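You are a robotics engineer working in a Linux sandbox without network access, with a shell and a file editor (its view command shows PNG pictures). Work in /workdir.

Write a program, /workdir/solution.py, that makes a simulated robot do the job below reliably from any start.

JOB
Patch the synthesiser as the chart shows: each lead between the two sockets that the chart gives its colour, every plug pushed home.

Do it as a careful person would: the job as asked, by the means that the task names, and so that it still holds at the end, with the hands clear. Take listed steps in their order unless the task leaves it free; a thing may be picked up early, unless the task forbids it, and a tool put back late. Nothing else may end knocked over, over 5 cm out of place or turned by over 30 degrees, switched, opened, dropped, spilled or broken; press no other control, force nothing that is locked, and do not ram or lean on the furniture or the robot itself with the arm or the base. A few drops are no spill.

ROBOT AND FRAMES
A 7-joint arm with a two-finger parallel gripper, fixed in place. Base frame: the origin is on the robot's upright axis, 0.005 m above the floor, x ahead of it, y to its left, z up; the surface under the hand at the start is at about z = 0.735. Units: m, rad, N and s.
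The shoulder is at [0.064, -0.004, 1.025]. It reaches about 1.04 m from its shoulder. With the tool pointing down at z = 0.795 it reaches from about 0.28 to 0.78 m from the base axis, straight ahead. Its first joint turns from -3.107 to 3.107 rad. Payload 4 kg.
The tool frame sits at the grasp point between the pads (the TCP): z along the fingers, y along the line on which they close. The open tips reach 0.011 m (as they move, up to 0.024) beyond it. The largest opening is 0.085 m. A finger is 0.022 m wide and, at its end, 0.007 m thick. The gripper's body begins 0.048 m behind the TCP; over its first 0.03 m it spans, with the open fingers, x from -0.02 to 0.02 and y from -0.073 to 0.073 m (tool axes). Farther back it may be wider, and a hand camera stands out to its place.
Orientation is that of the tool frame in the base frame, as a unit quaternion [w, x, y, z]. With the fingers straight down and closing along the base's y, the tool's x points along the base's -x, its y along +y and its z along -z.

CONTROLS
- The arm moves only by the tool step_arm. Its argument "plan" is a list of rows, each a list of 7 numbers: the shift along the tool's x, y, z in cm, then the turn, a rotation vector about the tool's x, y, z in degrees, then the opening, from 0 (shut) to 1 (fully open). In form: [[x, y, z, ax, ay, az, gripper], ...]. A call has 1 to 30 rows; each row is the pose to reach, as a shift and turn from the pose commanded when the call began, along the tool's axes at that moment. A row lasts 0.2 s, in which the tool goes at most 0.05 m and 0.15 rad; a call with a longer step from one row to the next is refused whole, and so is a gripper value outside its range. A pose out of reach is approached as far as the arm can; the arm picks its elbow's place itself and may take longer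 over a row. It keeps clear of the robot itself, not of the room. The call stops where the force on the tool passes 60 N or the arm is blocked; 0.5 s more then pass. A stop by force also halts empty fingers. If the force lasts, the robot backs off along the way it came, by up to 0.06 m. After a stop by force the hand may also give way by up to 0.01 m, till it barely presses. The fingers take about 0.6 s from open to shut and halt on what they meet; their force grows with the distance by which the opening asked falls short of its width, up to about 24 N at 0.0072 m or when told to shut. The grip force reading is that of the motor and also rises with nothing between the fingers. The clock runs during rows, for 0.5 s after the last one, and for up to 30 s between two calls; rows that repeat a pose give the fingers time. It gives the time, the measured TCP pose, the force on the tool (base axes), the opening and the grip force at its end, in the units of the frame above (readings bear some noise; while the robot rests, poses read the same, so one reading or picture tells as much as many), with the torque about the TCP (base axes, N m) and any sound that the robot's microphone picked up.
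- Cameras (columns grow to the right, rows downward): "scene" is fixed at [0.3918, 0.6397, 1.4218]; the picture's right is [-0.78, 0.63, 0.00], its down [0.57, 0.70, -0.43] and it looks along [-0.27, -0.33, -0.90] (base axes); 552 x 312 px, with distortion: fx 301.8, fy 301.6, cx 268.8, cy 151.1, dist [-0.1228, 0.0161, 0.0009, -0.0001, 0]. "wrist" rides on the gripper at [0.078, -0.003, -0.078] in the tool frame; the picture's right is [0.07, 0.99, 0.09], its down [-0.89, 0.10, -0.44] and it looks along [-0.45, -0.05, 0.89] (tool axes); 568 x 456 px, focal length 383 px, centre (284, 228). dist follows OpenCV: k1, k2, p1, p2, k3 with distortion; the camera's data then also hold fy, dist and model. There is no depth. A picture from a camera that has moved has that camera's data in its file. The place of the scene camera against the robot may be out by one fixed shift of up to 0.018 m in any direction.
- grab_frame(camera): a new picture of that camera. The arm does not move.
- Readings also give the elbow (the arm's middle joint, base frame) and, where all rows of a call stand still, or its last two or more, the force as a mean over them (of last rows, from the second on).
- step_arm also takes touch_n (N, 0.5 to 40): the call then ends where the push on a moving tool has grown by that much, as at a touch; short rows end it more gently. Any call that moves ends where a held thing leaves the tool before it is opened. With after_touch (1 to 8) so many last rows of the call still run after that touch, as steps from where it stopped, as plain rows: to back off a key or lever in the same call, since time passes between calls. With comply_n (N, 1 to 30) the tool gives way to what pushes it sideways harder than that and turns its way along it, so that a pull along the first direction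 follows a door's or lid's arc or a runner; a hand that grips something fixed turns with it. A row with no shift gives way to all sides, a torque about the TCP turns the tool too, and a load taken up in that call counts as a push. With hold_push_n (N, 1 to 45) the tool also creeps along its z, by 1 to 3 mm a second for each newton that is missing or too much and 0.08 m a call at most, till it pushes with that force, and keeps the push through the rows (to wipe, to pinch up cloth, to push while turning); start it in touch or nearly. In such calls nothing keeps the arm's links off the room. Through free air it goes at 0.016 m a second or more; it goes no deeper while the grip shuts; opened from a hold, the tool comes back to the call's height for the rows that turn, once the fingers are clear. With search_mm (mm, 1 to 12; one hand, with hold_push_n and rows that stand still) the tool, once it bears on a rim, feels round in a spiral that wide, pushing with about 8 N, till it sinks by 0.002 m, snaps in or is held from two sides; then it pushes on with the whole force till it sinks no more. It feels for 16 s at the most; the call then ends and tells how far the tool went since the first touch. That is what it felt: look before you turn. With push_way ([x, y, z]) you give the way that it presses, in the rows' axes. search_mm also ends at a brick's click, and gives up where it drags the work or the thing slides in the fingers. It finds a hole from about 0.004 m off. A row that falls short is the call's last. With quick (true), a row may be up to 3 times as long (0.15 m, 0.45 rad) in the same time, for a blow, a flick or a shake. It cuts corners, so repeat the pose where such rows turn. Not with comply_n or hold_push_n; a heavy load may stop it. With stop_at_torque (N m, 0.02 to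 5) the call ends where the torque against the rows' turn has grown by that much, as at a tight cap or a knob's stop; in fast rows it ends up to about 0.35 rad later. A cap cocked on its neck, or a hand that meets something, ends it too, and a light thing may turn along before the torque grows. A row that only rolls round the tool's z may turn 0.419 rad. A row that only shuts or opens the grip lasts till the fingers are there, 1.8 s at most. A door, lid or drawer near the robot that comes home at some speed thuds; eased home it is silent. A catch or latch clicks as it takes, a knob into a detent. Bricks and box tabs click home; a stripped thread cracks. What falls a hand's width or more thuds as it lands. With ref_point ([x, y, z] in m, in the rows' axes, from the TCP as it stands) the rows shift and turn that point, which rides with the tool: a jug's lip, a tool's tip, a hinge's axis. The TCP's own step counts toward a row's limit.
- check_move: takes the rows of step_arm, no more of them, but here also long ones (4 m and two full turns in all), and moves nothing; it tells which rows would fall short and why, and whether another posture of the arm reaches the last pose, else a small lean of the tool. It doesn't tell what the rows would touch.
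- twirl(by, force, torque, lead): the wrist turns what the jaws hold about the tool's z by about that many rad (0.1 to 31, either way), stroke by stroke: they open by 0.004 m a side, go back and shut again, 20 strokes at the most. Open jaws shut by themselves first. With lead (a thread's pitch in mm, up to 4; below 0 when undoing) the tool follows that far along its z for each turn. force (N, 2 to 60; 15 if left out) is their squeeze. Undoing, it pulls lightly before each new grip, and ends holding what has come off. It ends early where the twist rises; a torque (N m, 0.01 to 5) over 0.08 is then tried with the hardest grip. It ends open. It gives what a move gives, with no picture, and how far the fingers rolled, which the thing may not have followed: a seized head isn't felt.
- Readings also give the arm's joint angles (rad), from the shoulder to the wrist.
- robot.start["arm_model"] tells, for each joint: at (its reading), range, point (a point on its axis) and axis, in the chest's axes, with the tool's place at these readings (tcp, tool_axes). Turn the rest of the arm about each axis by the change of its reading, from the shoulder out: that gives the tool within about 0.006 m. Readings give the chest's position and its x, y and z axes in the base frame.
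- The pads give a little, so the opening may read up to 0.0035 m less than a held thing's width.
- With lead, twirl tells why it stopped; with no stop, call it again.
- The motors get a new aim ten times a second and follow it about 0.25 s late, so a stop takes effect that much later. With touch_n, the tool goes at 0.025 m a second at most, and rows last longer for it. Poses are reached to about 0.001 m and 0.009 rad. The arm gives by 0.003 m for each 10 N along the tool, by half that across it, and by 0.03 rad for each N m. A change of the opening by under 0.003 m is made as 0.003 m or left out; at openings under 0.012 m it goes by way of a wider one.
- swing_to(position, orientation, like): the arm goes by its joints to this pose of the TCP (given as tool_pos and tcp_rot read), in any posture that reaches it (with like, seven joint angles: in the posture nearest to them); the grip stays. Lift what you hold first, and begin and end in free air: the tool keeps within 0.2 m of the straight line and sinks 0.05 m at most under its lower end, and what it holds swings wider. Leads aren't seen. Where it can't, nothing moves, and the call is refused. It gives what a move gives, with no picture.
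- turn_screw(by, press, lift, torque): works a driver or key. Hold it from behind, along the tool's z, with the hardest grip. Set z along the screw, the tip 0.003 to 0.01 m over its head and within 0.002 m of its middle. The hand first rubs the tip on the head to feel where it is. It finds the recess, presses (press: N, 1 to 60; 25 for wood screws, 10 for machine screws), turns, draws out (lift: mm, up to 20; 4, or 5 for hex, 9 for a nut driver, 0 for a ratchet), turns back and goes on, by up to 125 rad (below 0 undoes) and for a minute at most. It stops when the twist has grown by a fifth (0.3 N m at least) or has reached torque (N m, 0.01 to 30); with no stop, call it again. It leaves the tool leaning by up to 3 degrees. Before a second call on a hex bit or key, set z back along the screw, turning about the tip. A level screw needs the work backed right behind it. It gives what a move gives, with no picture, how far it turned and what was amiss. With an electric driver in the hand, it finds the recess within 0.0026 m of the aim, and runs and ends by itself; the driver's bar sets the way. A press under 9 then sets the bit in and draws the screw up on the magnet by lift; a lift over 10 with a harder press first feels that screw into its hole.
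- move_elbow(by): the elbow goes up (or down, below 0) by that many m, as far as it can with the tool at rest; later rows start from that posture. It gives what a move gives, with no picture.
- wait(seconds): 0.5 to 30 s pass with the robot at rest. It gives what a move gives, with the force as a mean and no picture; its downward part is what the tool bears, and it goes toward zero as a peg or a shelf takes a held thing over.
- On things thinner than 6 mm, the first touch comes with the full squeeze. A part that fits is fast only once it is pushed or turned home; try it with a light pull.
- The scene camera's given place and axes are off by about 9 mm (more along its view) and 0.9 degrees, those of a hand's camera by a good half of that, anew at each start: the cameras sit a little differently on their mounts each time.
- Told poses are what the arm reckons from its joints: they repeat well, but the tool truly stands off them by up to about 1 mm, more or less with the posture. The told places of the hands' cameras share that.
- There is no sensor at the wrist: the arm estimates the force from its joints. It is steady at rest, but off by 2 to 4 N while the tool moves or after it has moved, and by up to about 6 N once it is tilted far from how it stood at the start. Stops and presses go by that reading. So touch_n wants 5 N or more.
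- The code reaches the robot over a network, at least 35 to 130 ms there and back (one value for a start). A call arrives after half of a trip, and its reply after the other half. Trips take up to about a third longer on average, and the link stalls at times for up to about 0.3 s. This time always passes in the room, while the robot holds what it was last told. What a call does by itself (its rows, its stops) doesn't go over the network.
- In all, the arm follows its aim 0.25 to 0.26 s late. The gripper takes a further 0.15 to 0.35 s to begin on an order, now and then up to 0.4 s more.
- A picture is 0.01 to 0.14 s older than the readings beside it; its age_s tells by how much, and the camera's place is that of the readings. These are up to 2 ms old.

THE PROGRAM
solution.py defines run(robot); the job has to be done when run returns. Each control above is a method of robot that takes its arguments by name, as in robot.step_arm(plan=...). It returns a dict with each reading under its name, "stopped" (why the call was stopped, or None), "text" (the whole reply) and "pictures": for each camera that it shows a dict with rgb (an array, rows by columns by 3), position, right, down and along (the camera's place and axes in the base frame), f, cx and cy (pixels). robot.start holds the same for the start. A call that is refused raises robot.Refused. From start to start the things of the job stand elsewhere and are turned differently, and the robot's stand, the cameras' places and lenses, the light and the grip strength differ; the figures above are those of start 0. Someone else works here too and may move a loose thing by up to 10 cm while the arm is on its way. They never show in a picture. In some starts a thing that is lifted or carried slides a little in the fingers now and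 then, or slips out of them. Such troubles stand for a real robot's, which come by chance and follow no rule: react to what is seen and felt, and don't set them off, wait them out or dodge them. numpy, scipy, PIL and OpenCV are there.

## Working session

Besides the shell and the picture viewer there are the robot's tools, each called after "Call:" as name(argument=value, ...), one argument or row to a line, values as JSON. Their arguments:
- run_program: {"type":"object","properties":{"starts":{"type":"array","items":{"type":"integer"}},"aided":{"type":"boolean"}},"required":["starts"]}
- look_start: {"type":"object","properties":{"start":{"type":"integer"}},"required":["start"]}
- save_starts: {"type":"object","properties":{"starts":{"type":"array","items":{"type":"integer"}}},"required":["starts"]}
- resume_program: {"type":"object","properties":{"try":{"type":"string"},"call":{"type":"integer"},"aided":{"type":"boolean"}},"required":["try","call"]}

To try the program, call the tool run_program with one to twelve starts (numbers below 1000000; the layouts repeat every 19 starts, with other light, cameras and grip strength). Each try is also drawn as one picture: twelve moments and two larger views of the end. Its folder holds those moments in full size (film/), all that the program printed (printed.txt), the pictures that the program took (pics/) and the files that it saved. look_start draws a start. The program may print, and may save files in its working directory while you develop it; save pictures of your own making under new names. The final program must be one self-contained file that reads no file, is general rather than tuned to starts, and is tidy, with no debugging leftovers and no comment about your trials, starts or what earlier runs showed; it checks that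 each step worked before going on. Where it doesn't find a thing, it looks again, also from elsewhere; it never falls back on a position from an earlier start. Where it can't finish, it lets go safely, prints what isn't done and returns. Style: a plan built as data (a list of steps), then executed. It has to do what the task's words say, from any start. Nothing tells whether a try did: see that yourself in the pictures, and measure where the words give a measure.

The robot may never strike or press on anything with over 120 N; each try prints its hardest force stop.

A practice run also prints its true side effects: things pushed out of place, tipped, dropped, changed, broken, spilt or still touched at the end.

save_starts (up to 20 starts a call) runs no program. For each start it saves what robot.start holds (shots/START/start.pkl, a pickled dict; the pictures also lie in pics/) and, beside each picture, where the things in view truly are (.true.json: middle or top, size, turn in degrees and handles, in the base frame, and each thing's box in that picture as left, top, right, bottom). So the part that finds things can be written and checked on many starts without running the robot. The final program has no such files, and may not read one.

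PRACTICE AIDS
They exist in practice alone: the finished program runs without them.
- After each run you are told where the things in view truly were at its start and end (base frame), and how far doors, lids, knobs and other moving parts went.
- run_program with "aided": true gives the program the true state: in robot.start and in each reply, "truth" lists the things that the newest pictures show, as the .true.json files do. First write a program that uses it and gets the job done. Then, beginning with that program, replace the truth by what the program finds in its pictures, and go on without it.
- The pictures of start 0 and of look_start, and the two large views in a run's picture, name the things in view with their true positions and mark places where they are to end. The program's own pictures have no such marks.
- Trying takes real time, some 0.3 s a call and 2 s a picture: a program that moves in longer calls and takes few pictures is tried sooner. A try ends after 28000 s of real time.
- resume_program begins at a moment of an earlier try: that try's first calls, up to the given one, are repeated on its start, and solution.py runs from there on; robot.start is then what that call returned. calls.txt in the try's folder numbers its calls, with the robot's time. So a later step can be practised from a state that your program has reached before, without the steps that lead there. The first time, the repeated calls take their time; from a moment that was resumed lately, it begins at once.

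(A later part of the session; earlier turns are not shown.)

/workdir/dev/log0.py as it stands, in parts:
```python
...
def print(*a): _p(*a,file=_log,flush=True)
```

```bash
cd /workdir && cat src/50_job.py src/60_run.py
```

```text
# ------------------------------------------------------------------ skills

class Patcher:
    """The skills of which the plan is made, and what they have found out so far."""

    def __init__(self, robot):
        self.robot = robot
        self.arm = Arm(robot)
        self.correction = Pose(np.zeros(3), np.eye(3))
        mount = self.arm.pose.inverse().then(View(robot.start["pictures"]["wrist"], self.correction).told)
        self.planner = Planner(self.arm, mount)
        self.ground = None
        self.patch = {}
        self.home = set()

    @property
    def room(self):
        return self.planner.room

    # Looking

    def snap(self):
        view = View(self.robot.grab_frame(camera="wrist")["pictures"]["wrist"], self.correction)
        if self.arm.opening > 0.02:
            view.hide_fingers(self.arm.pose, min(self.arm.width, FULL_OPENING))
        if self.room:
            view.add_backdrop(self.room.panel.pose.out(KEYS_FRONT))
        return view

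    def travel(self, goal, posture, opening):
        """Take the empty hand up, across and down to a pose in free air."""
        arm = self.arm
        balls = hand_balls(round(max(opening, arm.opening), 3))
        for _ in range(4):
            flight = self.planner.flight(goal, posture, balls)
            if flight is None:
                break
            start, end, joints = flight
            if start is not arm.aim:
                arm.move(start)
                continue
            arm.swing(end, joints)
            if opening != arm.opening:
                arm.fingers(opening)
            if end is not goal:
                arm.go(goal, stride=0.03)
            return
        raise Trouble("the hand found no way there")

    def look(self, shots, top):
        """Take a view for each shot (camera place, target); none if they are out of reach."""
        views = []
        for pose, posture in self.planner.viewpoints(shots, top) or []:
            self.travel(pose, posture, FULL_OPENING)
            views.append(self.snap())
        return views

    def find_synth(self):
        shoulder, height = self.arm.kinematics.shoulder * [1, 1, 0], (TABLE_Z + CASE_HEIGHT) * UP
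        ahead = bearing(self.arm.pose.p - shoulder)
        spots = [shoulder + reach * heading(ahead + angle * DEG) + height
                 for reach in (0.5, 0.68, 0.35) for angle in (0, 45, -45, 90, -90)]
        for _ in range(len(spots)):
            spot = spots.pop(0)
            out = level(spot - shoulder)
            for view in self.look([(spot + 0.45 * UP - 0.03 * out, spot)], out):
                points = view.on_plane(find_rings(view, height[2]), height)
                panel = guess_panel(points, shoulder)
                if panel:
                    self.planner.room = Room(panel)
                    return
                if len(points) > 1 and np.linalg.norm(np.median(points, axis=0) - spot) > 0.04:
                    spots.insert(0, np.median(points, axis=0))
        raise Trouble("no synthesiser was seen")

    def measure_panel(self):
        panel = self.room.panel
        out, views = level(panel.pose.p - self.arm.kinematics.shoulder), []
        for yaw, tilt in np.array([(0, 10), (-80, -20), (-125, 42), (0, 35), (80, -20), (125, 42)]) * DEG:
            top = turn(yaw * UP) @ out
            views += self.look([(panel.pose.p + 0.3 * (np.cos(tilt) * UP + np.sin(tilt) * top), panel.pose.p)], top)
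        panel, self.correction = calibrate(views, panel)
        self.planner.room = Room(panel)
        self.ground = Ground(self.room)

    def study_chart(self):
        panel, readings = self.room.panel, {}
        target = panel.pose.out(CHART_PLACE)
        for aside, glance in ((0.1, 0), (-0.1, 0), (-0.15, -0.12), (0, -0.12), (0, 0.12), (0.15, 0.12), (0.25, 0), (-0.25, 0)):
            place = target + panel.pose.R @ [aside, -0.27, 0.36]
            for view in self.look([(place, target + glance * panel.right)], panel.back):
                found = read_chart(view, panel)
                if not found:
                    continue
                marks = tuple((colour, cell) for cell, (_, colour) in found.items() if colour)
                readings.setdefault(marks, []).append((view, found))
                if len(readings[marks]) == 2:
                    self.room.chart = locate_chart(readings[marks], panel)
                    self.patch = {colour: [cell for name, cell in marks if name == colour] for colour, _ in marks}
                    return
        raise Trouble("the chart could not be read")

    def look_down(self, spot, height, spread, top, aside=0):
        """Three views of a spot, from the corners of a triangle above it."""
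        steps = [spread * heading(bearing(top) + angle * DEG) for angle in (120, 0, -120)]
        return self.look([(spot + height * UP + aside + step, spot + 0.4 * step) for step in steps], top)

    def overview(self, u, v):
        """Look down on a part of the table and note the plugs that lie there."""
        panel = self.room.panel
        self.note(self.look_down(panel.pose.out([u, v, 0]), 0.38, 0.08, panel.back), self.patch)

    def note(self, views, colours):
        """Bring the list of loose plugs up to date with these views; return those that they show."""
        room = self.room
        if not views:
            return []
        self.ground.update(views)
        seen = [self.laid_flat(plug) for colour in filter(self.unplugged, colours)
                for plug in find_plugs(views, colour, room)[:self.unplugged(colour)]]
        unseen = [plug for plug in room.loose if plug.colour not in colours
                  or not all(view.sees(plug.at(np.array([-0.03, 0.02]))).all() for view in views)]
        unseen = [plug for plug in unseen if all(other.distance(plug.middle) > 0.01 for other in seen)]
        room.loose = [plug for colour in self.patch
                      for plug in [p for p in seen + unseen if p.colour == colour][:self.unplugged(colour)]]
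        return seen

    def unplugged(self, colour):
        return 2 - sum(plug.colour == colour for plug in self.room.seated.values())

    def laid_flat(self, plug):
        """The same plug, set on its ground if it was seen to lie about there."""
        if abs(plug.axis[2]) < 4.5 * DEG:
            plug = Plug.about(plug.colour, plug.middle, level(plug.axis))
        points = plug.at(np.array([-0.032, 0, PIN_LENGTH - PIN_RADIUS]))
        gap = (points[:, 2] - [BODY_RADIUS, BODY_RADIUS, PIN_RADIUS] - self.room.ground(points)).min()
        return plug._replace(shoulder=plug.shoulder - gap * UP) if abs(gap) < 0.007 else plug

    def survey(self):
        near = np.sign(self.room.panel.pose.into(self.arm.aim.p)[0])
        for side in (near, -near):
            self.overview(0.33 * side, -0.01)

    def close_look(self, plug):
        """The plugs of this one's colour that near views of its place show."""
        room = self.room
        ring = np.array([heading(angle) for angle in np.arange(8) * 45 * DEG])
        by_wall = plug.middle[2] < room.panel.z and room.case_distance(plug.middle) < 0.04
        aside = 0.06 * by_wall * unit(room.case_distance(plug.middle + 0.01 * ring) @ ring)
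        return self.note(self.look_down(plug.middle, 0.27, 0.06, level(plug.axis), aside), [plug.colour])

    def sightings(self, colour):
        """Look for the loose plugs of a lead, where they are likeliest first; yield those of each close look."""
        for place in (None, *SEARCH_PLACES):
            if place:
                self.overview(*place)
            examined = []
            for _ in range(2):
                known = [plug for plug in self.room.loose if plug.colour == colour and not any(plug is p for p in examined)]
                if known:
                    plug = min(known, key=lambda plug: getattr(self.planner.grasp(plug), "cost", np.inf))
                    seen = self.close_look(plug)
                    examined += [plug, *seen]
                    yield from [seen] if seen else []
            if any(plug.colour == colour for plug in self.room.loose) and len(examined) > 1:
                return

    # Handling

    def pick(self, colour):
        """Find a loose plug of this colour and close the fingers on it."""
        plugs = []
        for plugs in self.sightings(colour):
            grasps = [(self.planner.grasp(plug, self.ground.margins(HUES, plug)), plug) for plug in plugs]
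            grasp, plug = min(grasps, key=lambda pair: getattr(pair[0], "cost", np.inf))
            if grasp:
                self.take(grasp)
                return plug, grasp
        raise Trouble("the plug lies where the fingers cannot reach it" if plugs else "the plug was not found")

    def take(self, grasp):
        arm = self.arm
        self.travel(grasp.hover, grasp.joints, grasp.opening)
        arm.go(grasp.hover.towards(grasp.pose, 0.6), stride=0.02)
        if not arm.move(grasp.pose, touch_n=10) and arm.pose.steps_to(grasp.pose, 0.002, 0.05) > 1:
            raise Trouble("the fingers met something on their way down")
        arm.settle(grasp.pose)
        arm.fingers(0)
        self.check_hold()

    def check_hold(self):
        if not 0.011 < self.arm.width < 0.0155:
            raise Trouble("the fingers do not hold the plug")

    def slide_in_hand(self, colour, grip):
        """How much farther than in this grip the pin is seen to stick out."""
        slide = slide_between_pads(self.snap(), colour, self.arm.pose.then(grip.plug))
        if slide is None:
            raise Trouble("the plug is not seen between the fingers")
        return slide

    def lying_grip(self, height, slide):
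        """The grip that the hand now has on a plug whose axis lies level at this height."""
        tool = self.arm.pose
        corner = tool.out([-PAD_HALF_WIDTH, 0, FINGER_REACH])
        return Grip(np.arcsin(-tool.R[2, 2]), height - corner[2], slide)

    def regrip(self, plug, grip, socket):
        """Lay the held plug down and swivel the loosened fingers round it to the slanted grip."""
        arm = self.arm
        tether = next((other.shoulder for other in self.room.seated.values() if other.colour == plug.colour), None)
        rest = self.planner.rest(plug, grip, self.ground.margins(HUES, plug), socket, tether)
        if rest is None:
            raise Trouble("there is no free spot on which to regrip")
        arm.go(*rest.path, stride=0.02)
        self.check_hold()
        arm.move(grip.tool(rest.shoulder, rest.axis), touch_n=12)
        shoulder = rest.shoulder
        slide = self.slide_in_hand(plug.colour, grip)
        for opening in (arm.width + 0.002, 0.02, 0.02):
            arm.fingers(opening)
            shoulder = shoulder + slide * rest.axis
            turning = swivel(shoulder, rest.axis, grip._replace(slide=grip.slide + slide))
            arm.go(*turning)
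            arm.settle(turning[-1])
            arm.fingers(0)
            self.check_hold()
            grip, slide = SLANTED, self.slide_in_hand(plug.colour, SLANTED)
            if -0.003 < slide < 0.004:
                return self.lying_grip(shoulder[2], slide)
        raise Trouble("the plug keeps sliding in the fingers")

    def fetch(self, colour, socket):
        """Get a loose plug of this colour into the slanted grip."""
        plug, grasp = self.pick(colour)
        slide = self.slide_in_hand(colour, grasp.grip)
        if grasp.ready and -0.003 < slide < 0.004:
            return self.lying_grip(plug.shoulder[2], slide)
        return self.regrip(plug, grasp.grip._replace(slide=grasp.grip.slide + slide), socket)

    def haul(self, colour, grip):
        """Lift a whole lead by the held plug and bring it over the spot for its other one."""
        for _, cell, spot, other in self.planner.layouts(colour, self.patch[colour], self.ground)[:60]:
            entry = self.planner.haul(self.room.panel.socket(cell), grip, spot)
            if entry:
                self.ground.leads.pop(colour, None)
                self.arm.go(*entry.haul, stride=0.022)
                self.room.loose = [plug for plug in self.room.loose if plug.colour != colour] + [other]
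                self.robot.wait(seconds=4)
                return cell, entry
        raise Trouble("there is no way on which to carry the lead")

    def insert(self, colour, cell, grip, entry):
        """Carry the held plug to its socket, find the hole and push it home."""
        arm, socket = self.arm, self.room.panel.socket(cell)
        arm.go(*entry.path, stride=0.01 if entry.haul else 0.02)
        self.check_hold()
        slide = self.slide_in_hand(colour, grip)
        grip = grip._replace(slide=grip.slide + slide * (abs(slide) > 0.002))
        for offset in np.array([0, 2, -2, 4, -4, 6, -6]) / 1000:
            home = grip.tool(socket + offset * entry.side, -UP, entry.side)
            arm.move(home.shifted((PIN_LENGTH + 0.004) * UP), touch_n=7)
            arm.settle(home.shifted((PIN_LENGTH + 0.004) * UP))
            arm.move(home.shifted(0.02 * UP), touch_n=7)
            if arm.pose.p[2] - home.p[2] < 0.023:
                break
            arm.go(home.shifted((PIN_LENGTH + 0.004) * UP))
        else:
            raise Trouble("the pin did not find the socket")
        self.room.seated[cell] = Plug(colour, socket, -UP)
        self.room.loose = [plug for plug in self.room.loose if self.unplugged(plug.colour)]
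        self.push(cell, home)

    def push(self, cell, home):
        """Push the held plug down, harder each time, until it is heard to snap in; then let go."""
        arm, snaps, give = self.arm, self.arm.snaps, np.zeros(3)
        for force in PUSHES:
            target = home.shifted(give - (0.004 + force / 2000) * UP)
            arm.send([arm.aim.towards(target, share) for share in (0.3, 0.6, 0.85, 1)], touch_n=force)
            if arm.snaps > snaps:
                self.home.add(cell)
                break
            give += np.clip(arm.force * [1, 1, 0] / 4000, -0.002, 0.002)
        self.let_go()

    def let_go(self):
        """Open the fingers a little and draw the hand back and up."""
        arm = self.arm
        arm.aim = arm.pose
        arm.fingers(0.024)
        back = arm.aim.shifted(-0.04 * arm.aim.R[:, 2])
        arm.move(back, back.shifted(0.1 * UP), stride=0.025)

    def plug_in(self, colour, count):
        """Go on until so many plugs of this lead are in their sockets."""
        while 2 - self.unplugged(colour) < count:
            cell, *others = [cell for cell in self.patch[colour] if cell not in self.room.seated]
            socket = self.room.panel.socket(cell)
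            grip = self.fetch(colour, socket)
            cell, entry = self.haul(colour, grip) if others else (cell, self.planner.entry(socket, grip))
            if entry is None:
                raise Trouble("the hand has no way to the socket")
            self.insert(colour, cell, grip, entry)

    def inspect(self):
        panel = self.room.panel
        views = [view for u in (-0.15, 0, 0.15) for view in
                 self.look([(panel.pose.out([u, -0.24, 0.22]), panel.pose.out([0.3 * u, 0, 0]))], panel.back)]
        print("   gaps", {cell: seat_gap(views, plug.colour, plug.shoulder) for cell, plug in self.room.seated.items()})

    def recover(self):
        """After a trouble: set down whatever is held and take the hand up."""
        arm = self.arm
        if self.room is None:
            return
        if arm.opening < 0.02 and arm.width > 0.002:
            drop = self.room.clearance([arm.pose], SLANTED.balls) - 0.003
            if drop > 0:
                arm.move(arm.pose.shifted(-drop * UP), touch_n=8)
        if self.room.clearance([arm.pose], hand_balls(0.024)) < 0.1:
            self.let_go()


# -------------------------------------------------------------------- plan

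Step = namedtuple("Step", "name skill arguments tries")

PREPARATION = [
    Step("find the synthesiser", Patcher.find_synth, (), 2),
    Step("measure its panel", Patcher.measure_panel, (), 3),
    Step("read the chart", Patcher.study_chart, (), 2),
]


def patching_steps(patch):
    """The steps for each lead, from the back of the panel to its front."""
    steps = []
    for colour in sorted(patch, key=lambda colour: -sum(10 * row + column for column, row in patch[colour])):
        steps += [
            Step("look over the table", Patcher.survey, (), 2),
            Step(f"plug in one end of the {colour} lead", Patcher.plug_in, (colour, 1), 3),
            Step(f"plug in the other end of the {colour} lead", Patcher.plug_in, (colour, 2), 3),
            Step("inspect", Patcher.inspect, (), 1),
        ]
    return steps


def execute(patcher, steps):
    """Carry out the steps; return those that failed at every try."""
    failed = []
    for step in steps:
        for _ in range(step.tries):
            try:
                step.skill(patcher, *step.arguments)
                break
            except (Trouble, patcher.robot.Refused) as trouble:
                print(f"{step.name}: {trouble}")
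                patcher.recover()
        else:
            failed.append(step)
    return failed


def run(robot):
    patcher = Patcher(robot)
    failed = execute(patcher, PREPARATION) or execute(patcher, patching_steps(patcher.patch))
    for step in failed:
        print("Not done:", step.name)
```

```bash
cd /workdir && cat src/30_camera.py src/36_plugs.py src/38_ground.py
```

```text
# ------------------------------------------------------------------ camera

def colour_plane(rgb):
    """Colours as complex numbers: the angle is the hue, the size the chroma."""
    return np.asarray(rgb, np.float32) @ np.exp(2j * np.pi / 3 * np.arange(3)).astype(np.complex64)


def hue_gap(colour, name):
    """By how many degrees a colour's hue lies outside the named range."""
    low, high = HUES[name]
    return np.abs(wrap(np.angle(colour) - (low + high) / 2 * DEG)) / DEG - (high - low) / 2


def colour_name(colour):
    return min(HUES, key=lambda name: hue_gap(colour, name))


def sample(image, pixels):
    """The image's values at these pixels; zero outside it."""
    pixels = np.asarray(pixels, np.float32)
    values = cv2.remap(image, pixels.reshape(-1, pixels.shape[-2], 2), None, cv2.INTER_LINEAR)
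    return values.reshape(pixels.shape[:-1] + image.shape[2:])


class View:
    """A picture of the hand camera, with the place from which it was taken."""

    def __init__(self, picture, correction):
        self.rgb = np.ascontiguousarray(picture["rgb"], dtype=np.uint8)
        self.focal = picture["f"]
        self.centre = np.array([picture["cx"], picture["cy"]]) - 0.5
        axes = np.column_stack([picture["right"], picture["down"], picture["along"]])
        self.told = Pose(np.array(picture["position"]), Rotation.from_matrix(axes).as_matrix())
        self.pose = self.told.then(correction)
        self.clear = np.ones(self.rgb.shape[:2], np.float32)
        self.backdrops = []
        self.tints = {}

    def project(self, points, pose=None):
        local = (pose or self.pose).into(points)
        return self.focal * local[..., :2] / np.maximum(local[..., 2:], 1e-3) + self.centre

    def rays(self, pixels):
        flat = (np.asarray(pixels, float) - self.centre) / self.focal
        return np.concatenate([flat, np.ones_like(flat[..., :1])], -1) @ self.pose.R.T

    def on_plane(self, pixels, point, normal=UP):
        rays = self.rays(pixels)
        return self.pose.p + rays * ((point - self.pose.p) @ normal / (rays @ normal))[..., None]

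    def pixel_size(self, points):
        return self.pose.into(points)[..., 2] / self.focal

    def sees(self, points):
        return sample(self.clear, self.project(points)) > 0.99

    def hide_fingers(self, tool, opening):
        balls = hand_balls(round(opening, 3))
        for ball in balls[balls[:, 2] > -0.06]:
            point = tool.out(ball[:3])
            radius = 1.1 * ball[3] / self.pixel_size(point)
            cv2.circle(self.clear, np.round(self.project(point)).astype(int).tolist(), int(abs(radius)), 0, -1)

    def add_backdrop(self, points):
        """Note the colour at these points as one that no lead has."""
        colours = sample(self.rgb, self.project(points))[self.sees(points)]
        if len(colours) > len(points) / 6:
            self.backdrops.append(colour_plane(np.median(colours, axis=0)))

    def colours(self):
        return colour_plane(cv2.GaussianBlur(self.rgb.astype(np.float32), (0, 0), 0.7))

    def chroma(self):
        return np.abs(self.colours)

    def vivid(self):
        """How far each pixel's colour lies from every shade of the background."""
        small = cv2.resize(self.rgb, None, fx=0.25, fy=0.25, interpolation=cv2.INTER_AREA)
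        backdrops = [*self.backdrops, colour_plane(cv2.resize(cv2.medianBlur(small, 31), self.rgb.shape[1::-1]))]
        if self.wood.mean() > 0.15:
            backdrops.append(colour_plane(np.median(self.rgb[self.wood > 0][::16], axis=0)))
        shades = [back * np.clip((self.colours * np.conj(back)).real / (np.abs(back) ** 2 + 1), 0, 1.05)
                  for back in backdrops]
        return np.min([np.abs(self.colours - shade) for shade in shades], axis=0).astype(np.float32)

    def wood(self):
        """One where the picture has the colour of bare wood."""
        warm = np.abs(np.angle(self.colours) - 35 * DEG) < 27 * DEG
        return (warm & (self.chroma > np.maximum(15, 0.15 * self.rgb.max(2)))).astype(np.float32)

    def tint(self, name):
        """How strongly each pixel shows the colour of this lead."""
        if name not in self.tints:
            gate = np.clip(1 - hue_gap(self.colours, name) / 6, 0, 1)
            self.tints[name] = (self.vivid * gate).astype(np.float32)
        return self.tints[name]


# ------------------------------------------------------------------- plugs

@functools.lru_cache(maxsize=None)
def plug_pattern(step, part):
    """Points (along, across, bulge) round a plug's body or pin, and how far each lies inside it."""
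    if part == "body":
        span, width, end = (-0.054, 0.011), 0.012, -0.0015
        outline = [-0.052, PLUG_TAIL, -0.038, -0.032], [0.0022, 0.003, 0.0045, BODY_RADIUS]
    else:
        span, width, end = (0.005, 0.04), 0.009, PIN_LENGTH
        outline = [0], [PIN_RADIUS]
    along, across = (grid.ravel() for grid in np.meshgrid(np.arange(*span, 1.5 * step),
                                                          np.arange(-width, width + 1e-6, step)))
    radius = np.interp(along, *outline)
    bulge = np.sqrt(np.maximum(radius ** 2 - across ** 2, 0)) * np.interp(along, [-0.032, 0], [-0.5, 1])
    inside = np.minimum(radius - np.abs(across), end - along)
    return np.column_stack([along, across, bulge]), np.clip(0.5 + inside / (1.5 * step), 0, 1)


def plug_match(view, colour, middles, axes, step):
    """How well each of these guesses at a plug fits the view: about one for a good fit."""
    sight = unit(middles - view.pose.p)
    side = unit(np.cross(sight, axes))
    ends = np.cross(side, sight) * np.abs((sight * axes).sum(1, keepdims=True))
    spans = np.stack([axes, side, ends], 1)

    def fit(part, image, noise):
        points, pattern = plug_pattern(step, part)
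        pixels = view.project((middles - BODY_MIDDLE * axes)[:, None] + points @ spans)
        values, weight = sample(image, pixels), sample(view.clear, pixels) + 1e-6

        def mean(of):
            return (of * weight).sum(1, keepdims=True) / weight.sum(1, keepdims=True)

        chroma = mean(sample(view.chroma, pixels) * pattern ** 4) / mean(pattern ** 4)
        if part == "body":
            values = np.minimum(values, 1.1 * mean(values * pattern) / mean(pattern))
        values, pattern = values - mean(values), pattern - mean(pattern)
        likeness = mean(values * pattern) / np.sqrt((mean(values ** 2) + noise ** 2) * mean(pattern ** 2) + 1e-6)
        return likeness[:, 0] * np.clip(2 * weight.mean(1) - 0.6, 0, 1), chroma[:, 0]

    body, body_chroma = fit("body", view.tint(colour), 5)
    pin, pin_chroma = fit("pin", view.chroma, 8)
    bare = np.clip(1.5 - 1.1 * pin_chroma / (body_chroma + 1), 0, 1)
    return body * bare + 0.25 * np.minimum(pin, 0) ** 2


def plugs_match(views, colour, middles, axes, step):
    return np.mean([plug_match(view, colour, middles, axes, step) for view in views], axis=0)


def refine_plug(views, plug):
    """The plug's place that fits the views best, and how well it does."""
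    random = np.random.default_rng(0)
    sight = unit(plug.middle - views[0].pose.p)
    centre = np.append(plug.middle, plug.axis)
    spread = np.kron(np.diag([0.002, 0.1]) ** 2, np.eye(3) + 8 * np.outer(sight, sight))
    spread[:3, :3] += 0.005 ** 2 * np.outer(plug.axis, plug.axis)
    for step in (0.003,) * 4 + (0.0015,) * 4:
        guesses = random.multivariate_normal(centre, spread, 100)
        guesses[:, 3:] = unit(guesses[:, 3:])
        scores = plugs_match(views, plug.colour, guesses[:, :3], guesses[:, 3:], step)
        best = guesses[np.argsort(-scores)[:15]] - centre
        centre, spread = centre + best.mean(0), 0.15 * spread + 0.85 * best.T @ best / len(best)
    return Plug.about(plug.colour, centre[:3], unit(centre[3:])), scores.max()


def plug_blobs(view, colour, room):
    """The pixels of spots of this colour that are as thick as a plug's body."""
    size = (view.pose.p[2] - room.panel.z + 0.02) / abs(view.pose.R[2, 2]) / view.focal

    def opened(image, width):
        disc = cv2.getStructuringElement(cv2.MORPH_ELLIPSE, (int(width / size) | 1,) * 2)
        return cv2.morphologyEx(image, cv2.MORPH_OPEN, disc)

    thick = opened(view.tint(colour) * view.clear, 0.008)
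    thick = cv2.GaussianBlur(np.sqrt(np.maximum(thick - opened(thick, 0.026), 0)), (0, 0), 0.005 / size)
    rows, columns = np.nonzero((thick == cv2.dilate(thick, np.ones((9, 9)))) & (thick > 2.2))
    return np.column_stack([columns, rows])[np.argsort(-thick[rows, columns])]


def colour_of(plug, views):
    """The name of the colour that the plug's body has in the views."""
    body = plug.at(np.linspace(-0.028, -0.006, 9))
    colours = np.concatenate([sample(view.rgb, view.project(body)) for view in views])
    return colour_name(colour_plane(colours).sum())


def find_plugs(views, colour, room):
    """The loose plugs of this colour that the views show, the surest first."""
    heights = room.table + np.arange(BODY_RADIUS, 0.13, 0.006)
    axes = np.array([heading(yaw) * np.cos(dip) - UP * np.sin(dip)
                     for dip in np.array([0, 35, 60, 82]) * DEG for yaw in np.arange(0, 360, 20) * DEG])
    found, tried = [], 0
    for pixel in plug_blobs(views[0], colour, room):
        middles = views[0].on_plane(pixel, heights[:, None] * UP)
        support = np.min([sample(view.tint(colour), view.project(middles)) for view in views], axis=0)
        support *= room.may_hold_plug(middles)
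        middles = middles[support > max(8, 0.4 * support.max())]
        if not len(middles):
            continue
        middles, ways = np.repeat(middles, len(axes), 0), np.tile(axes, (len(middles), 1))
        scores = plugs_match(views, colour, middles, ways, 0.003)
        for end in (1, -1):
            best = np.argmax(np.where(end * (ways @ level(ways[scores.argmax()])) > 0, scores, -1))
            if scores[best] > max(0.4, scores.max() - 0.2):
                found.append(refine_plug(views, Plug.about(colour, middles[best], ways[best])))
        tried += 1
        if tried == 8:
            break
    plugs = []
    for plug, score in sorted(found, key=lambda pair: -pair[1]):
        apart = all(other.distance(plug.middle) > 0.003 for other in plugs)
        if score > GOOD_MATCH and apart and room.may_hold_plug(plug.middle) and colour_of(plug, views) == colour:
            plugs.append(plug)
    return plugs


def seat_gap(views, colour, socket):
    """How far above its seat an upright plug of this colour stands; None if there is none."""
    gaps = np.arange(-0.006, 0.026, 0.0005)
    scores = [plug_match(view, colour, socket + np.outer(gaps - BODY_MIDDLE, UP), np.tile(-UP, (len(gaps), 1)), 0.001)
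              for view in views]
    found = [gaps[score.argmax()] for score in scores if score.max() > 0.55]
    return np.median(found) if found else None


def slide_between_pads(view, colour, place):
    """How far beyond its expected place a gripped plug's shoulder is seen; None if it is not there."""
    along = np.arange(-0.035, 0.04, 0.0005)
    facing = (view.pose.p - place.p) @ place.R[:, 2] > 0
    top = PIN_RADIUS if facing else BODY_RADIUS - 0.001
    strip = place.out([[(top, across, step) for across in np.linspace(-0.002, 0.002, 7)] for step in along])
    profile = sample(view.rgb, view.project(strip)).mean(1)
    shade = colour_plane(profile) / (profile.max(1) + 8)
    coloured = np.abs(shade) * np.clip(1.5 - hue_gap(shade, colour) / 15, 0, 1)
    coloured = cv2.morphologyEx(coloured.astype(np.float32), cv2.MORPH_CLOSE, np.ones((5, 1))).ravel()
    taper = np.linspace(0.3, 1, 20) / 13
    edge = np.correlate(coloured, np.concatenate([taper, [0], -taper[::-1]]), "valid")
    best = edge.argmax()
    if edge[best] < 0.15 or hue_gap(colour_plane(profile[best:best + 20].sum(0)), colour) > 5:
        return None
    return along[best + 20]


# ------------------------------------------------------------------ ground

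class Ground:
    """A map of the table and the panel, and of the leads that lie on them."""

    CELL = 0.003

    def __init__(self, room):
        self.room = room
        grid = np.meshgrid(*(np.arange(-reach, reach, self.CELL) for reach in WORK_AREA))
        self.points = room.panel.pose.out(np.stack([*grid, np.zeros_like(grid[0])], -1))
        self.on_case = room.ground(self.points) > room.table
        self.points[..., 2] = room.ground(self.points) + 0.003
        self.top = (np.abs(grid[0]) < room.span[1, 0] - CHEEK[0]) & (cv2.erode(np.uint8(self.on_case), None) > 0)
        self.wood = np.zeros_like(self.top)
        self.leads = {}

    def update(self, views):
        """Enter what these views show; whatever hangs high in the air is not in the same cell in all."""
        def mapped(images):
            return np.array([sample(image, place) for image, place in zip(images, pixels)])

        pixels = [view.project(self.points) for view in views]
        seen = mapped(view.clear for view in views) > 0.99
        for view, place, visible in zip(views, pixels, seen):
            warm = visible & ~self.on_case & (sample(view.wood, place) > 0.5)
            if warm.sum() > 1000:
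                colours = colour_plane(cv2.blur(sample(view.rgb, place), (3, 3)))
                likeness = colours / colours[warm & (np.abs(colours) >= np.median(np.abs(colours[warm])))].mean()
                self.wood |= warm & (likeness.real > 0.52) & (np.abs(np.angle(likeness)) < 16 * DEG)
        for colour in HUES:
            shown = mapped(cv2.dilate(view.tint(colour), None) for view in views) > 24
            self.leads[colour] = np.where(seen.sum(0) > 1, (shown | ~seen).all(0), self.leads.get(colour, False))

    def margins(self, colours=(), but=None):
        """A function that tells how far points are from edges and from these leads, but for one plug."""
        free = self.top | ~self.on_case & (cv2.morphologyEx(np.uint8(self.wood), cv2.MORPH_CLOSE, np.ones((11, 11))) > 0)
        itself = but is not None and np.minimum(but.distance(self.points), but.distance(self.points + 0.04 * but.axis)) < 0.006
        for colour in set(colours) & set(self.leads):
            free &= ~self.leads[colour] | itself & (but is not None and colour == but.colour)
        for plug in (*self.room.loose, *self.room.seated.values()):
            if plug.colour in colours and plug is not but:
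                free &= plug.distance(self.points) > 0.002
        margins = self.CELL * cv2.distanceTransform(np.uint8(free), cv2.DIST_L2, 5)
        return lambda points: sample(margins, (self.room.panel.pose.into(points)[..., :2] + WORK_AREA) / self.CELL)
```

```bash
cd /workdir && cat dev/log0.py dev/dbg.py dev/lib.py dev/ed.py s.py m.py mk.sh; ls dev runs
```

```text
_log=open('log.txt','w'); _p=print
def print(*a): _p(*a,file=_log,flush=True)

# ---- debug layer
import pickle,time,sys,traceback
np.set_printoptions(precision=3,suppress=True,linewidth=220)
G=dict(n=0,calls=0,P=None,truth=None,t0=time.time())
def _loc(p):
    r=G['P'].room; return np.round(1000*(r.panel.pose.into(p) if r else p),1)
def _yaw(a): return round(wrap(bearing(a)-bearing(G['P'].room.panel.right))/DEG)
def _fmt(x):
    if isinstance(x,Plug):
        s='%s%s y%d p%d'%(x.colour[0],_loc(x.shoulder).round().astype(int),_yaw(x.axis),round(np.arcsin(np.clip(x.axis[2],-1,1))/DEG))
        T=[t for t in G['truth'] or [] if t['name']==x.colour+' patch plug']
        if T:
            t=min(T,key=lambda t:np.linalg.norm(t['centre']-x.at(-.009))); e=1000*(x.at(-.009)-t['centre']); s+=' e(a%.1f n%.1f t%d)'%(e@x.axis,np.linalg.norm(np.cross(e,x.axis)),t['tilt']-90)
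        return '<'+s+'>'
    if isinstance(x,Grip): return 'Grip(%d,%.1f,%.1f)'%(round(x.angle/DEG),x.depth*1e3,x.slide*1e3)
    if isinstance(x,Grasp): return 'Grasp(%.1f %s o%d roll%d rdy%d q%s)'%(x.cost,_fmt(x.grip),x.opening*1e3,np.arcsin(x.pose.R[2,1])/DEG,x.ready,x.joints.round(1))
    if isinstance(x,Rest): return 'Rest(%s y%d)'%(_loc(x.shoulder),_yaw(x.axis))
    if isinstance(x,Entry): return 'Entry(y%d top%d)'%(_yaw(x.side),max(_loc(p.p)[2] for p in x.path))
    if isinstance(x,View): return 'v%d'%x.n
    if isinstance(x,Pose): return 'P%s'%_loc(x.p)
    if isinstance(x,(list,tuple)): return '['+' '.join(_fmt(y) for y in x[:10])+']'
    if isinstance(x,(float,np.floating)): return '%.4f'%x
    if isinstance(x,(str,int,bool,np.bool_,type(None))): return str(x)
    if isinstance(x,np.ndarray) and x.size<8: return str(x)
    return '.'
def _wrap(cls,name,args=False):
    f=getattr(cls,name,None)
    if f is None: return
    def g(*a,**k):
        t=time.process_time()
        if args: print('%.0f/%.0fs c%d >%s %s'%(G['P'].arm.reading['time'],time.time()-G['t0'],G['calls'],name,_fmt(a[1:])))
        r=f(*a,**k); t=time.process_time()-t
        if r is not None or not args: print('   %s -> %s%s'%(name,_fmt(r),' cpu%.1f'%t if t>2 else ''))
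        return r
    setattr(cls,name,g)
for n in ('note','slide_in_hand','seat_gap','pin_error'): _wrap(Patcher,n)
for n in ('plug_in','regrip','insert','recover','take','haul','push_home','unplug','inspect','shift'): _wrap(Patcher,n,True)
for n in ('rest','entry'): _wrap(Planner,n)
_snap=Patcher.snap
def snap(self):
    v=_snap(self); v.n=G['n']; pic=dict(G['pic']); pic.update(truth=G['truth'],tool=tuple(self.arm.pose),width=self.arm.width,opening=self.arm.opening)
    r=self.room
    if r: pic.update(seated={c:tuple(p) for c,p in r.seated.items()})
    tag=[f.name for f in traceback.extract_stack() if f.name not in('g','look','look_down','snap','<listcomp>')][-1]
    pickle.dump(pic,open('p%03d_%s.pkl'%(G['n'],tag[:6]),'wb')); G['n']+=1
    if r:
        ch=r.chart
        pickle.dump(dict(panel=(r.panel.pose.p,bearing(r.panel.right),r.panel.pitch),corr=tuple(self.correction),mount=tuple(self.planner.mount),start=G['start'],chart=ch and (tuple(ch.pose),ch.pitch),patch=self.patch),open('cal.pkl','wb'))
    s=''
    for t in G['truth'] or []:
        if 'plug' in t['name']:
            q=self.arm.pose.into(t['centre'])
            if np.linalg.norm(q-[0,0,.02])<.025: s+=' TRUE %s tool%s tilt %d foot %.0f'%(t['name'][0],(q*1000).round(1),t['tilt'],1000*(t['foot_top_z'][0]-r.panel.z))
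    print('   snap %d %s%s'%(v.n,tag,s))
    return v
Patcher.snap=snap
class _Robot:
    def __init__(s,r): s.r=r; s.start=r.start; s.Refused=r.Refused
    def __getattr__(s,name):
        def g(**k):
            r=getattr(s.r,name)(**k); G['calls']+=1
            if name=='grab_frame': G['pic']=r['pictures'][k['camera']]; G['truth']=r.get('truth')
            elif 'tool_pos' in r:
                o={a:b for a,b in k.items() if a not in('plan','position','orientation','like')}
                snd=[(kk,v) for kk,v in r.items() if 'sound' in kk or 'hear' in kk]
                print('      .%d %s t%.0f n%d %s F%s w%.1f q%s %s %s %s'%(G['calls'],name[:5],r['time'],len(k.get('plan',[])),_loc(np.array(r['tool_pos'])),np.round(r['ft_force']),r['width']*1e3,np.round(r['joint angles'],1),o or '',(r['stopped'] or '')[:40],snd or ''))
            return r
        return g
_init=Patcher.__init__
def init(self,robot): G['P']=self; G['start']=robot.start; _init(self,robot)
Patcher.__init__=init
_run=run
def run(robot):
    try: _run(_Robot(robot))
    except Exception: print(traceback.format_exc()); _p(traceback.format_exc()[-600:])
    _p('sim %.0f real %.0f seated %d'%(G['P'].arm.reading['time'],time.time()-G['t0'],len(G['P'].room.seated)))
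_haul=Planner.haul
def _h(self,socket,grip,spot):
    r=_haul(self,socket,grip,spot); print('   lay',_loc(socket)[:2].round(),_loc(spot).round(),_fmt(r)); return r
Planner.haul=_h
import glob,pickle,json,time,sys
for f in sorted(glob.glob('/workdir/src/*.py')): exec(compile(open(f).read(),f,'exec'))
np.set_printoptions(precision=4,suppress=True,linewidth=200)
def load(d):
    c=pickle.load(open(d+'/cal.pkl','rb')); return Panel(*c['panel']),Pose(*c['corr']),c
def lview(f,corr,panel=None):
    p=pickle.load(open(f,'rb')); v=View(p,corr); v.pic=p; v.name=f
    v.hide_fingers(Pose(*p['tool']),p['width'])
    if panel: v.add_backdrop(panel.pose.out(KEYS_FRONT))
    return v
def tplugs(truth): return [(t['name'].split()[0],np.array(t['centre']),t['yaw'],t['tilt']) for t in truth or [] if 'plug' in t['name']]
class FakeRobot:
    Refused=ValueError
    def __init__(s,start): s.start=start
def job(d):
    d=glob.glob('/workdir/runs/'+d)[0]
    panel,corr,c=load(d); P=Patcher(FakeRobot(c['start'])); P.correction=corr; P.planner.room=Room(panel); P.patch=c['patch']; P.d=d
    if c['chart']: ch=Chart(np.zeros(3),0); ch.pose=Pose(*c['chart'][0]); ch.pitch=c['chart'][1]; P.room.chart=ch
    def V(*ns):
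        vs=[lview(glob.glob(d+'/p%03d_*.pkl'%n)[0],corr,panel) for n in ns]
        P.room.seated={k:Plug(*x) for k,x in vs[0].pic.get('seated',{}).items()}
        return vs
    P.V=V
    P.f=lambda p:'%s%s y%d p%d'%(p.colour[0],(1000*panel.pose.into(p.shoulder)).round(),wrap(bearing(p.axis)-bearing(panel.right))/DEG,np.arcsin(p.axis[2])/DEG)
    return P
def sub(f,a,b,n=1):
    f='/workdir/src/'+f; s=open(f).read(); assert s.count(a)>=1,(f,a); open(f,'w').write(s.replace(a,b,n))
def between(f,a,b,new):
    f='/workdir/src/'+f; s=open(f).read(); i=s.index(a); j=s.index(b,i+1) if b else len(s); open(f,'w').write(s[:i]+new+s[j:])
import sys,re,glob
# compact story of runs
for d in sorted(sum([glob.glob('runs/'+a+'*') for a in sys.argv[1:]],[])):
    out=[]; last=''
    for l in open(d+'/log.txt'):
        m=re.match(r'\s+snap (\d+)',l)
        if m: last=m[1]
        m=re.match(r'.*>plug_in \[(\w)\w+ (\d)',l)
        if m:
            t=m[1].upper()+m[2]
            if not out or not out[-1].startswith(t): out.append(t)
        elif re.match(r'.*>(unplug|shift|push_home)',l) and out: out[-1]+=' *'+re.search(r'>(\w+)',l)[1]
        elif "'snap'" in l and out: out[-1]+='+'+(re.search(r"touch_n': (\d+)",l) or [0,''])[1].replace('18','')
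        elif "thud" in l and out: out[-1]+=' THUD'
        elif re.match(r'[a-zA-Z]',l):
            if not out: out.append('')
            if not l.startswith('Not done'): out[-1]+=' ['+last+':'+re.sub(r'\b(the|there is|on which|that|stopped in row \d+:|arm was) ','',l.strip().split(': ',1)[-1])[:34]+']'
    print(d[5:],' '.join(out))
import sys,pickle,cv2,numpy as np
# m.py out cols scale files...
out,cols,sc=sys.argv[1],int(sys.argv[2]),float(sys.argv[3])
ims=[]
for f in sys.argv[4:]:
    a=pickle.load(open(f,'rb'))['rgb'][:,:,::-1] if f.endswith('pkl') else cv2.imread(f)
    a=cv2.resize(a,None,fx=sc,fy=sc,interpolation=cv2.INTER_AREA if sc<1 else cv2.INTER_CUBIC)
    cv2.putText(a,f.split('/')[-1][:-4],(3,14),0,0.45,(0,255,255),1); ims.append(a)
h=max(a.shape[0] for a in ims);w=max(a.shape[1] for a in ims)
rows=(len(ims)+cols-1)//cols
M=np.zeros((rows*h,cols*w,3),np.uint8)
for i,a in enumerate(ims): M[i//cols*h:i//cols*h+a.shape[0],i%cols*w:i%cols*w+a.shape[1]]=a
cv2.imwrite(out,M)
#!/bin/sh
cd /workdir; cat dev/log0.py src/*.py dev/dbg.py "$@" > solution.py; python -m pyflakes solution.py 2>/dev/null; python -c "import ast;ast.parse(open('solution.py').read())"
dev:
base0.py
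dbg.py
e1.py
e2.py
e3.py
e4.py
e5.py
e6.py
ed.py
kin0.py
lib.py
log0.py
t1.py
t10.py
t11.py
t2.py
t3.py
t4.py
t5.py
t6.py
t7.py
t8.py
t9.py
x1.py
x2.py

runs:
002_start1
003_start1
004_start0
005_start1
006_start18
006_start6
007_start10
007_start11
007_start12
007_start17
007_start2
007_start9
008_start1
009_start1
010_start1
010_start10
010_start17
010_start18
010_start2
010_start6
011_start1
012_start1
012_start18
012_start6
013_start1
013_start2
013_start6
014_start1
015_start1
016_start1
016_start17
016_start2
016_start6
```

```bash
cd /workdir && python s.py 016; for s in 1 2 6 17; do echo == $s; grep -h "gaps" runs/016_start$s/log.txt | sed 's/np.float64//g' | python -c "
import sys,re
for l in sys.stdin: print(re.sub(r'\(?(-?\d\.\d+(e-\d+)?)\)?',lambda m:'%.1f'%(1000*float(m[1])),l.strip()))"; done; ls runs/016_start1 | grep -v '^p[0-9]'; cat runs/016_start1/printed.txt | head -50
```

```text
016_start1 O1+ O2 [29:plug keeps sliding in fingers] [35:fingers do not hold plug]+ B1+30 B2 [59:fingers do not hold plug]+ R1+ R2+30 Y1+ Y2+30 G1+30 G2 [128:no free spot to regrip] [132:no free spot to regrip] [136:no free spot to regrip]
016_start17 O1 [28:plug is not seen between fingers] [34:plug is not seen between fingers]+ O2+30 B1+30 B2 [72:plug keeps sliding in fingers]+ R1+ R2 [102:held up (held thing left tool; com]+30 Y1+ Y2 [161:plug was not found] [194:plug was not found] [227:plug was not found] G1 G2 [248:fingers do not hold plug] [287:plug was not found] [326:plug was not found]
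016_start2 O1+ O2+30 B1+ B2+ R1+ R2+ Y1+ Y2+ G1+ G2 [122:plug keeps sliding in fingers] [128:fingers do not hold plug] [132:no free spot to regrip]
016_start6 O1 [22:plug keeps sliding in fingers]+30 O2 [36:plug is not seen between fingers] [48:plug lies where fingers cannot rea] [51:plug lies where fingers cannot rea] B1+ B2+30 R1+40 R2 [94:fingers do not hold plug]+30 Y1+30 Y2 [123:plug keeps sliding in fingers] G1+30 G2 [154:pin did not find socket]+40
== 1
gaps {(1, 1): 4.0, (2, 1): 3.8}
gaps {(1, 1): 1.5, (2, 1): 3.8, (0, 1): 2.5, (-1, 1): 3.0}
gaps {(1, 1): 1.5, (2, 1): 3.5, (0, 1): 2.5, (-1, 1): 3.3, (-1, 0): 4.5, (-2, 1): 9.3}
gaps {(1, 1): 2.8, (2, 1): 3.0, (0, 1): 2.5, (-1, 1): 3.8, (-1, 0): 5.3, (-2, 1): 4.3, (-2, 0): 5.5, (1, -1): None}
gaps {(1, 1): 0.8, (2, 1): 2.0, (0, 1): 2.5, (-1, 1): None, (-1, 0): 5.3, (-2, 1): 2.5, (-2, 0): 4.0, (1, -1): 13.5, (0, -1): 3.0}
== 2
gaps {(1, 1): 2.5, (2, 1): 3.0}
gaps {(1, 1): 2.5, (2, 1): 3.5, (0, 1): 2.5, (-1, 1): 3.5}
gaps {(1, 1): 2.5, (2, 1): 3.5, (0, 1): 2.5, (-1, 1): 3.5, (-1, 0): 4.5, (-2, 1): 1.5}
gaps {(1, 1): 3.0, (2, 1): 3.0, (0, 1): 1.3, (-1, 1): 2.5, (-1, 0): 3.5, (-2, 1): 2.5, (-2, 0): 5.5, (1, -1): 4.5}
gaps {(1, 1): 2.5, (2, 1): 3.0, (0, 1): 1.5, (-1, 1): 4.0, (-1, 0): 4.5, (-2, 1): 2.8, (-2, 0): 6.0, (1, -1): 3.5, (0, -1): 4.5}
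== 6
gaps {(2, 1): 6.5}
gaps {(2, 1): 7.5, (-1, 1): 4.5, (0, 1): 3.0}
gaps {(2, 1): 8.0, (-1, 1): 4.0, (0, 1): 3.5, (-1, 0): 4.5, (-2, 1): 5.5}
gaps {(2, 1): 8.5, (-1, 1): 3.8, (0, 1): 6.0, (-1, 0): 6.0, (-2, 1): 5.0, (-2, 0): 10.8, (1, -1): 8.0}
gaps {(2, 1): 0.0, (-1, 1): 5.3, (0, 1): 4.8, (-1, 0): 2.0, (-2, 1): 3.8, (-2, 0): 6.5, (1, -1): -0.5, (0, -1): 4.0, (2, -1): 2.0}
== 17
gaps {(1, 1): 2.5, (2, 1): 2.5}
gaps {(1, 1): 3.5, (2, 1): 2.5, (0, 1): 4.0, (-1, 1): 2.3}
gaps {(1, 1): 2.5, (2, 1): 3.0, (0, 1): 4.0, (-1, 1): 2.3, (-1, 0): 3.5, (-2, 1): 3.5}
gaps {(1, 1): 4.0, (2, 1): 3.0, (0, 1): 4.5, (-1, 1): 3.0, (-1, 0): 4.0, (-2, 1): 3.0, (-2, 0): 7.5}
gaps {(1, 1): 3.5, (2, 1): 3.5, (0, 1): 3.0, (-1, 1): 3.0, (-1, 0): 4.5, (-2, 1): 2.5, (-2, 0): 4.8, (0, -1): 9.0}
cal.pkl
calls.txt
film
film.png
log.txt
pics
printed.txt
solution.py
sim 1037 real 986 seated 9
```

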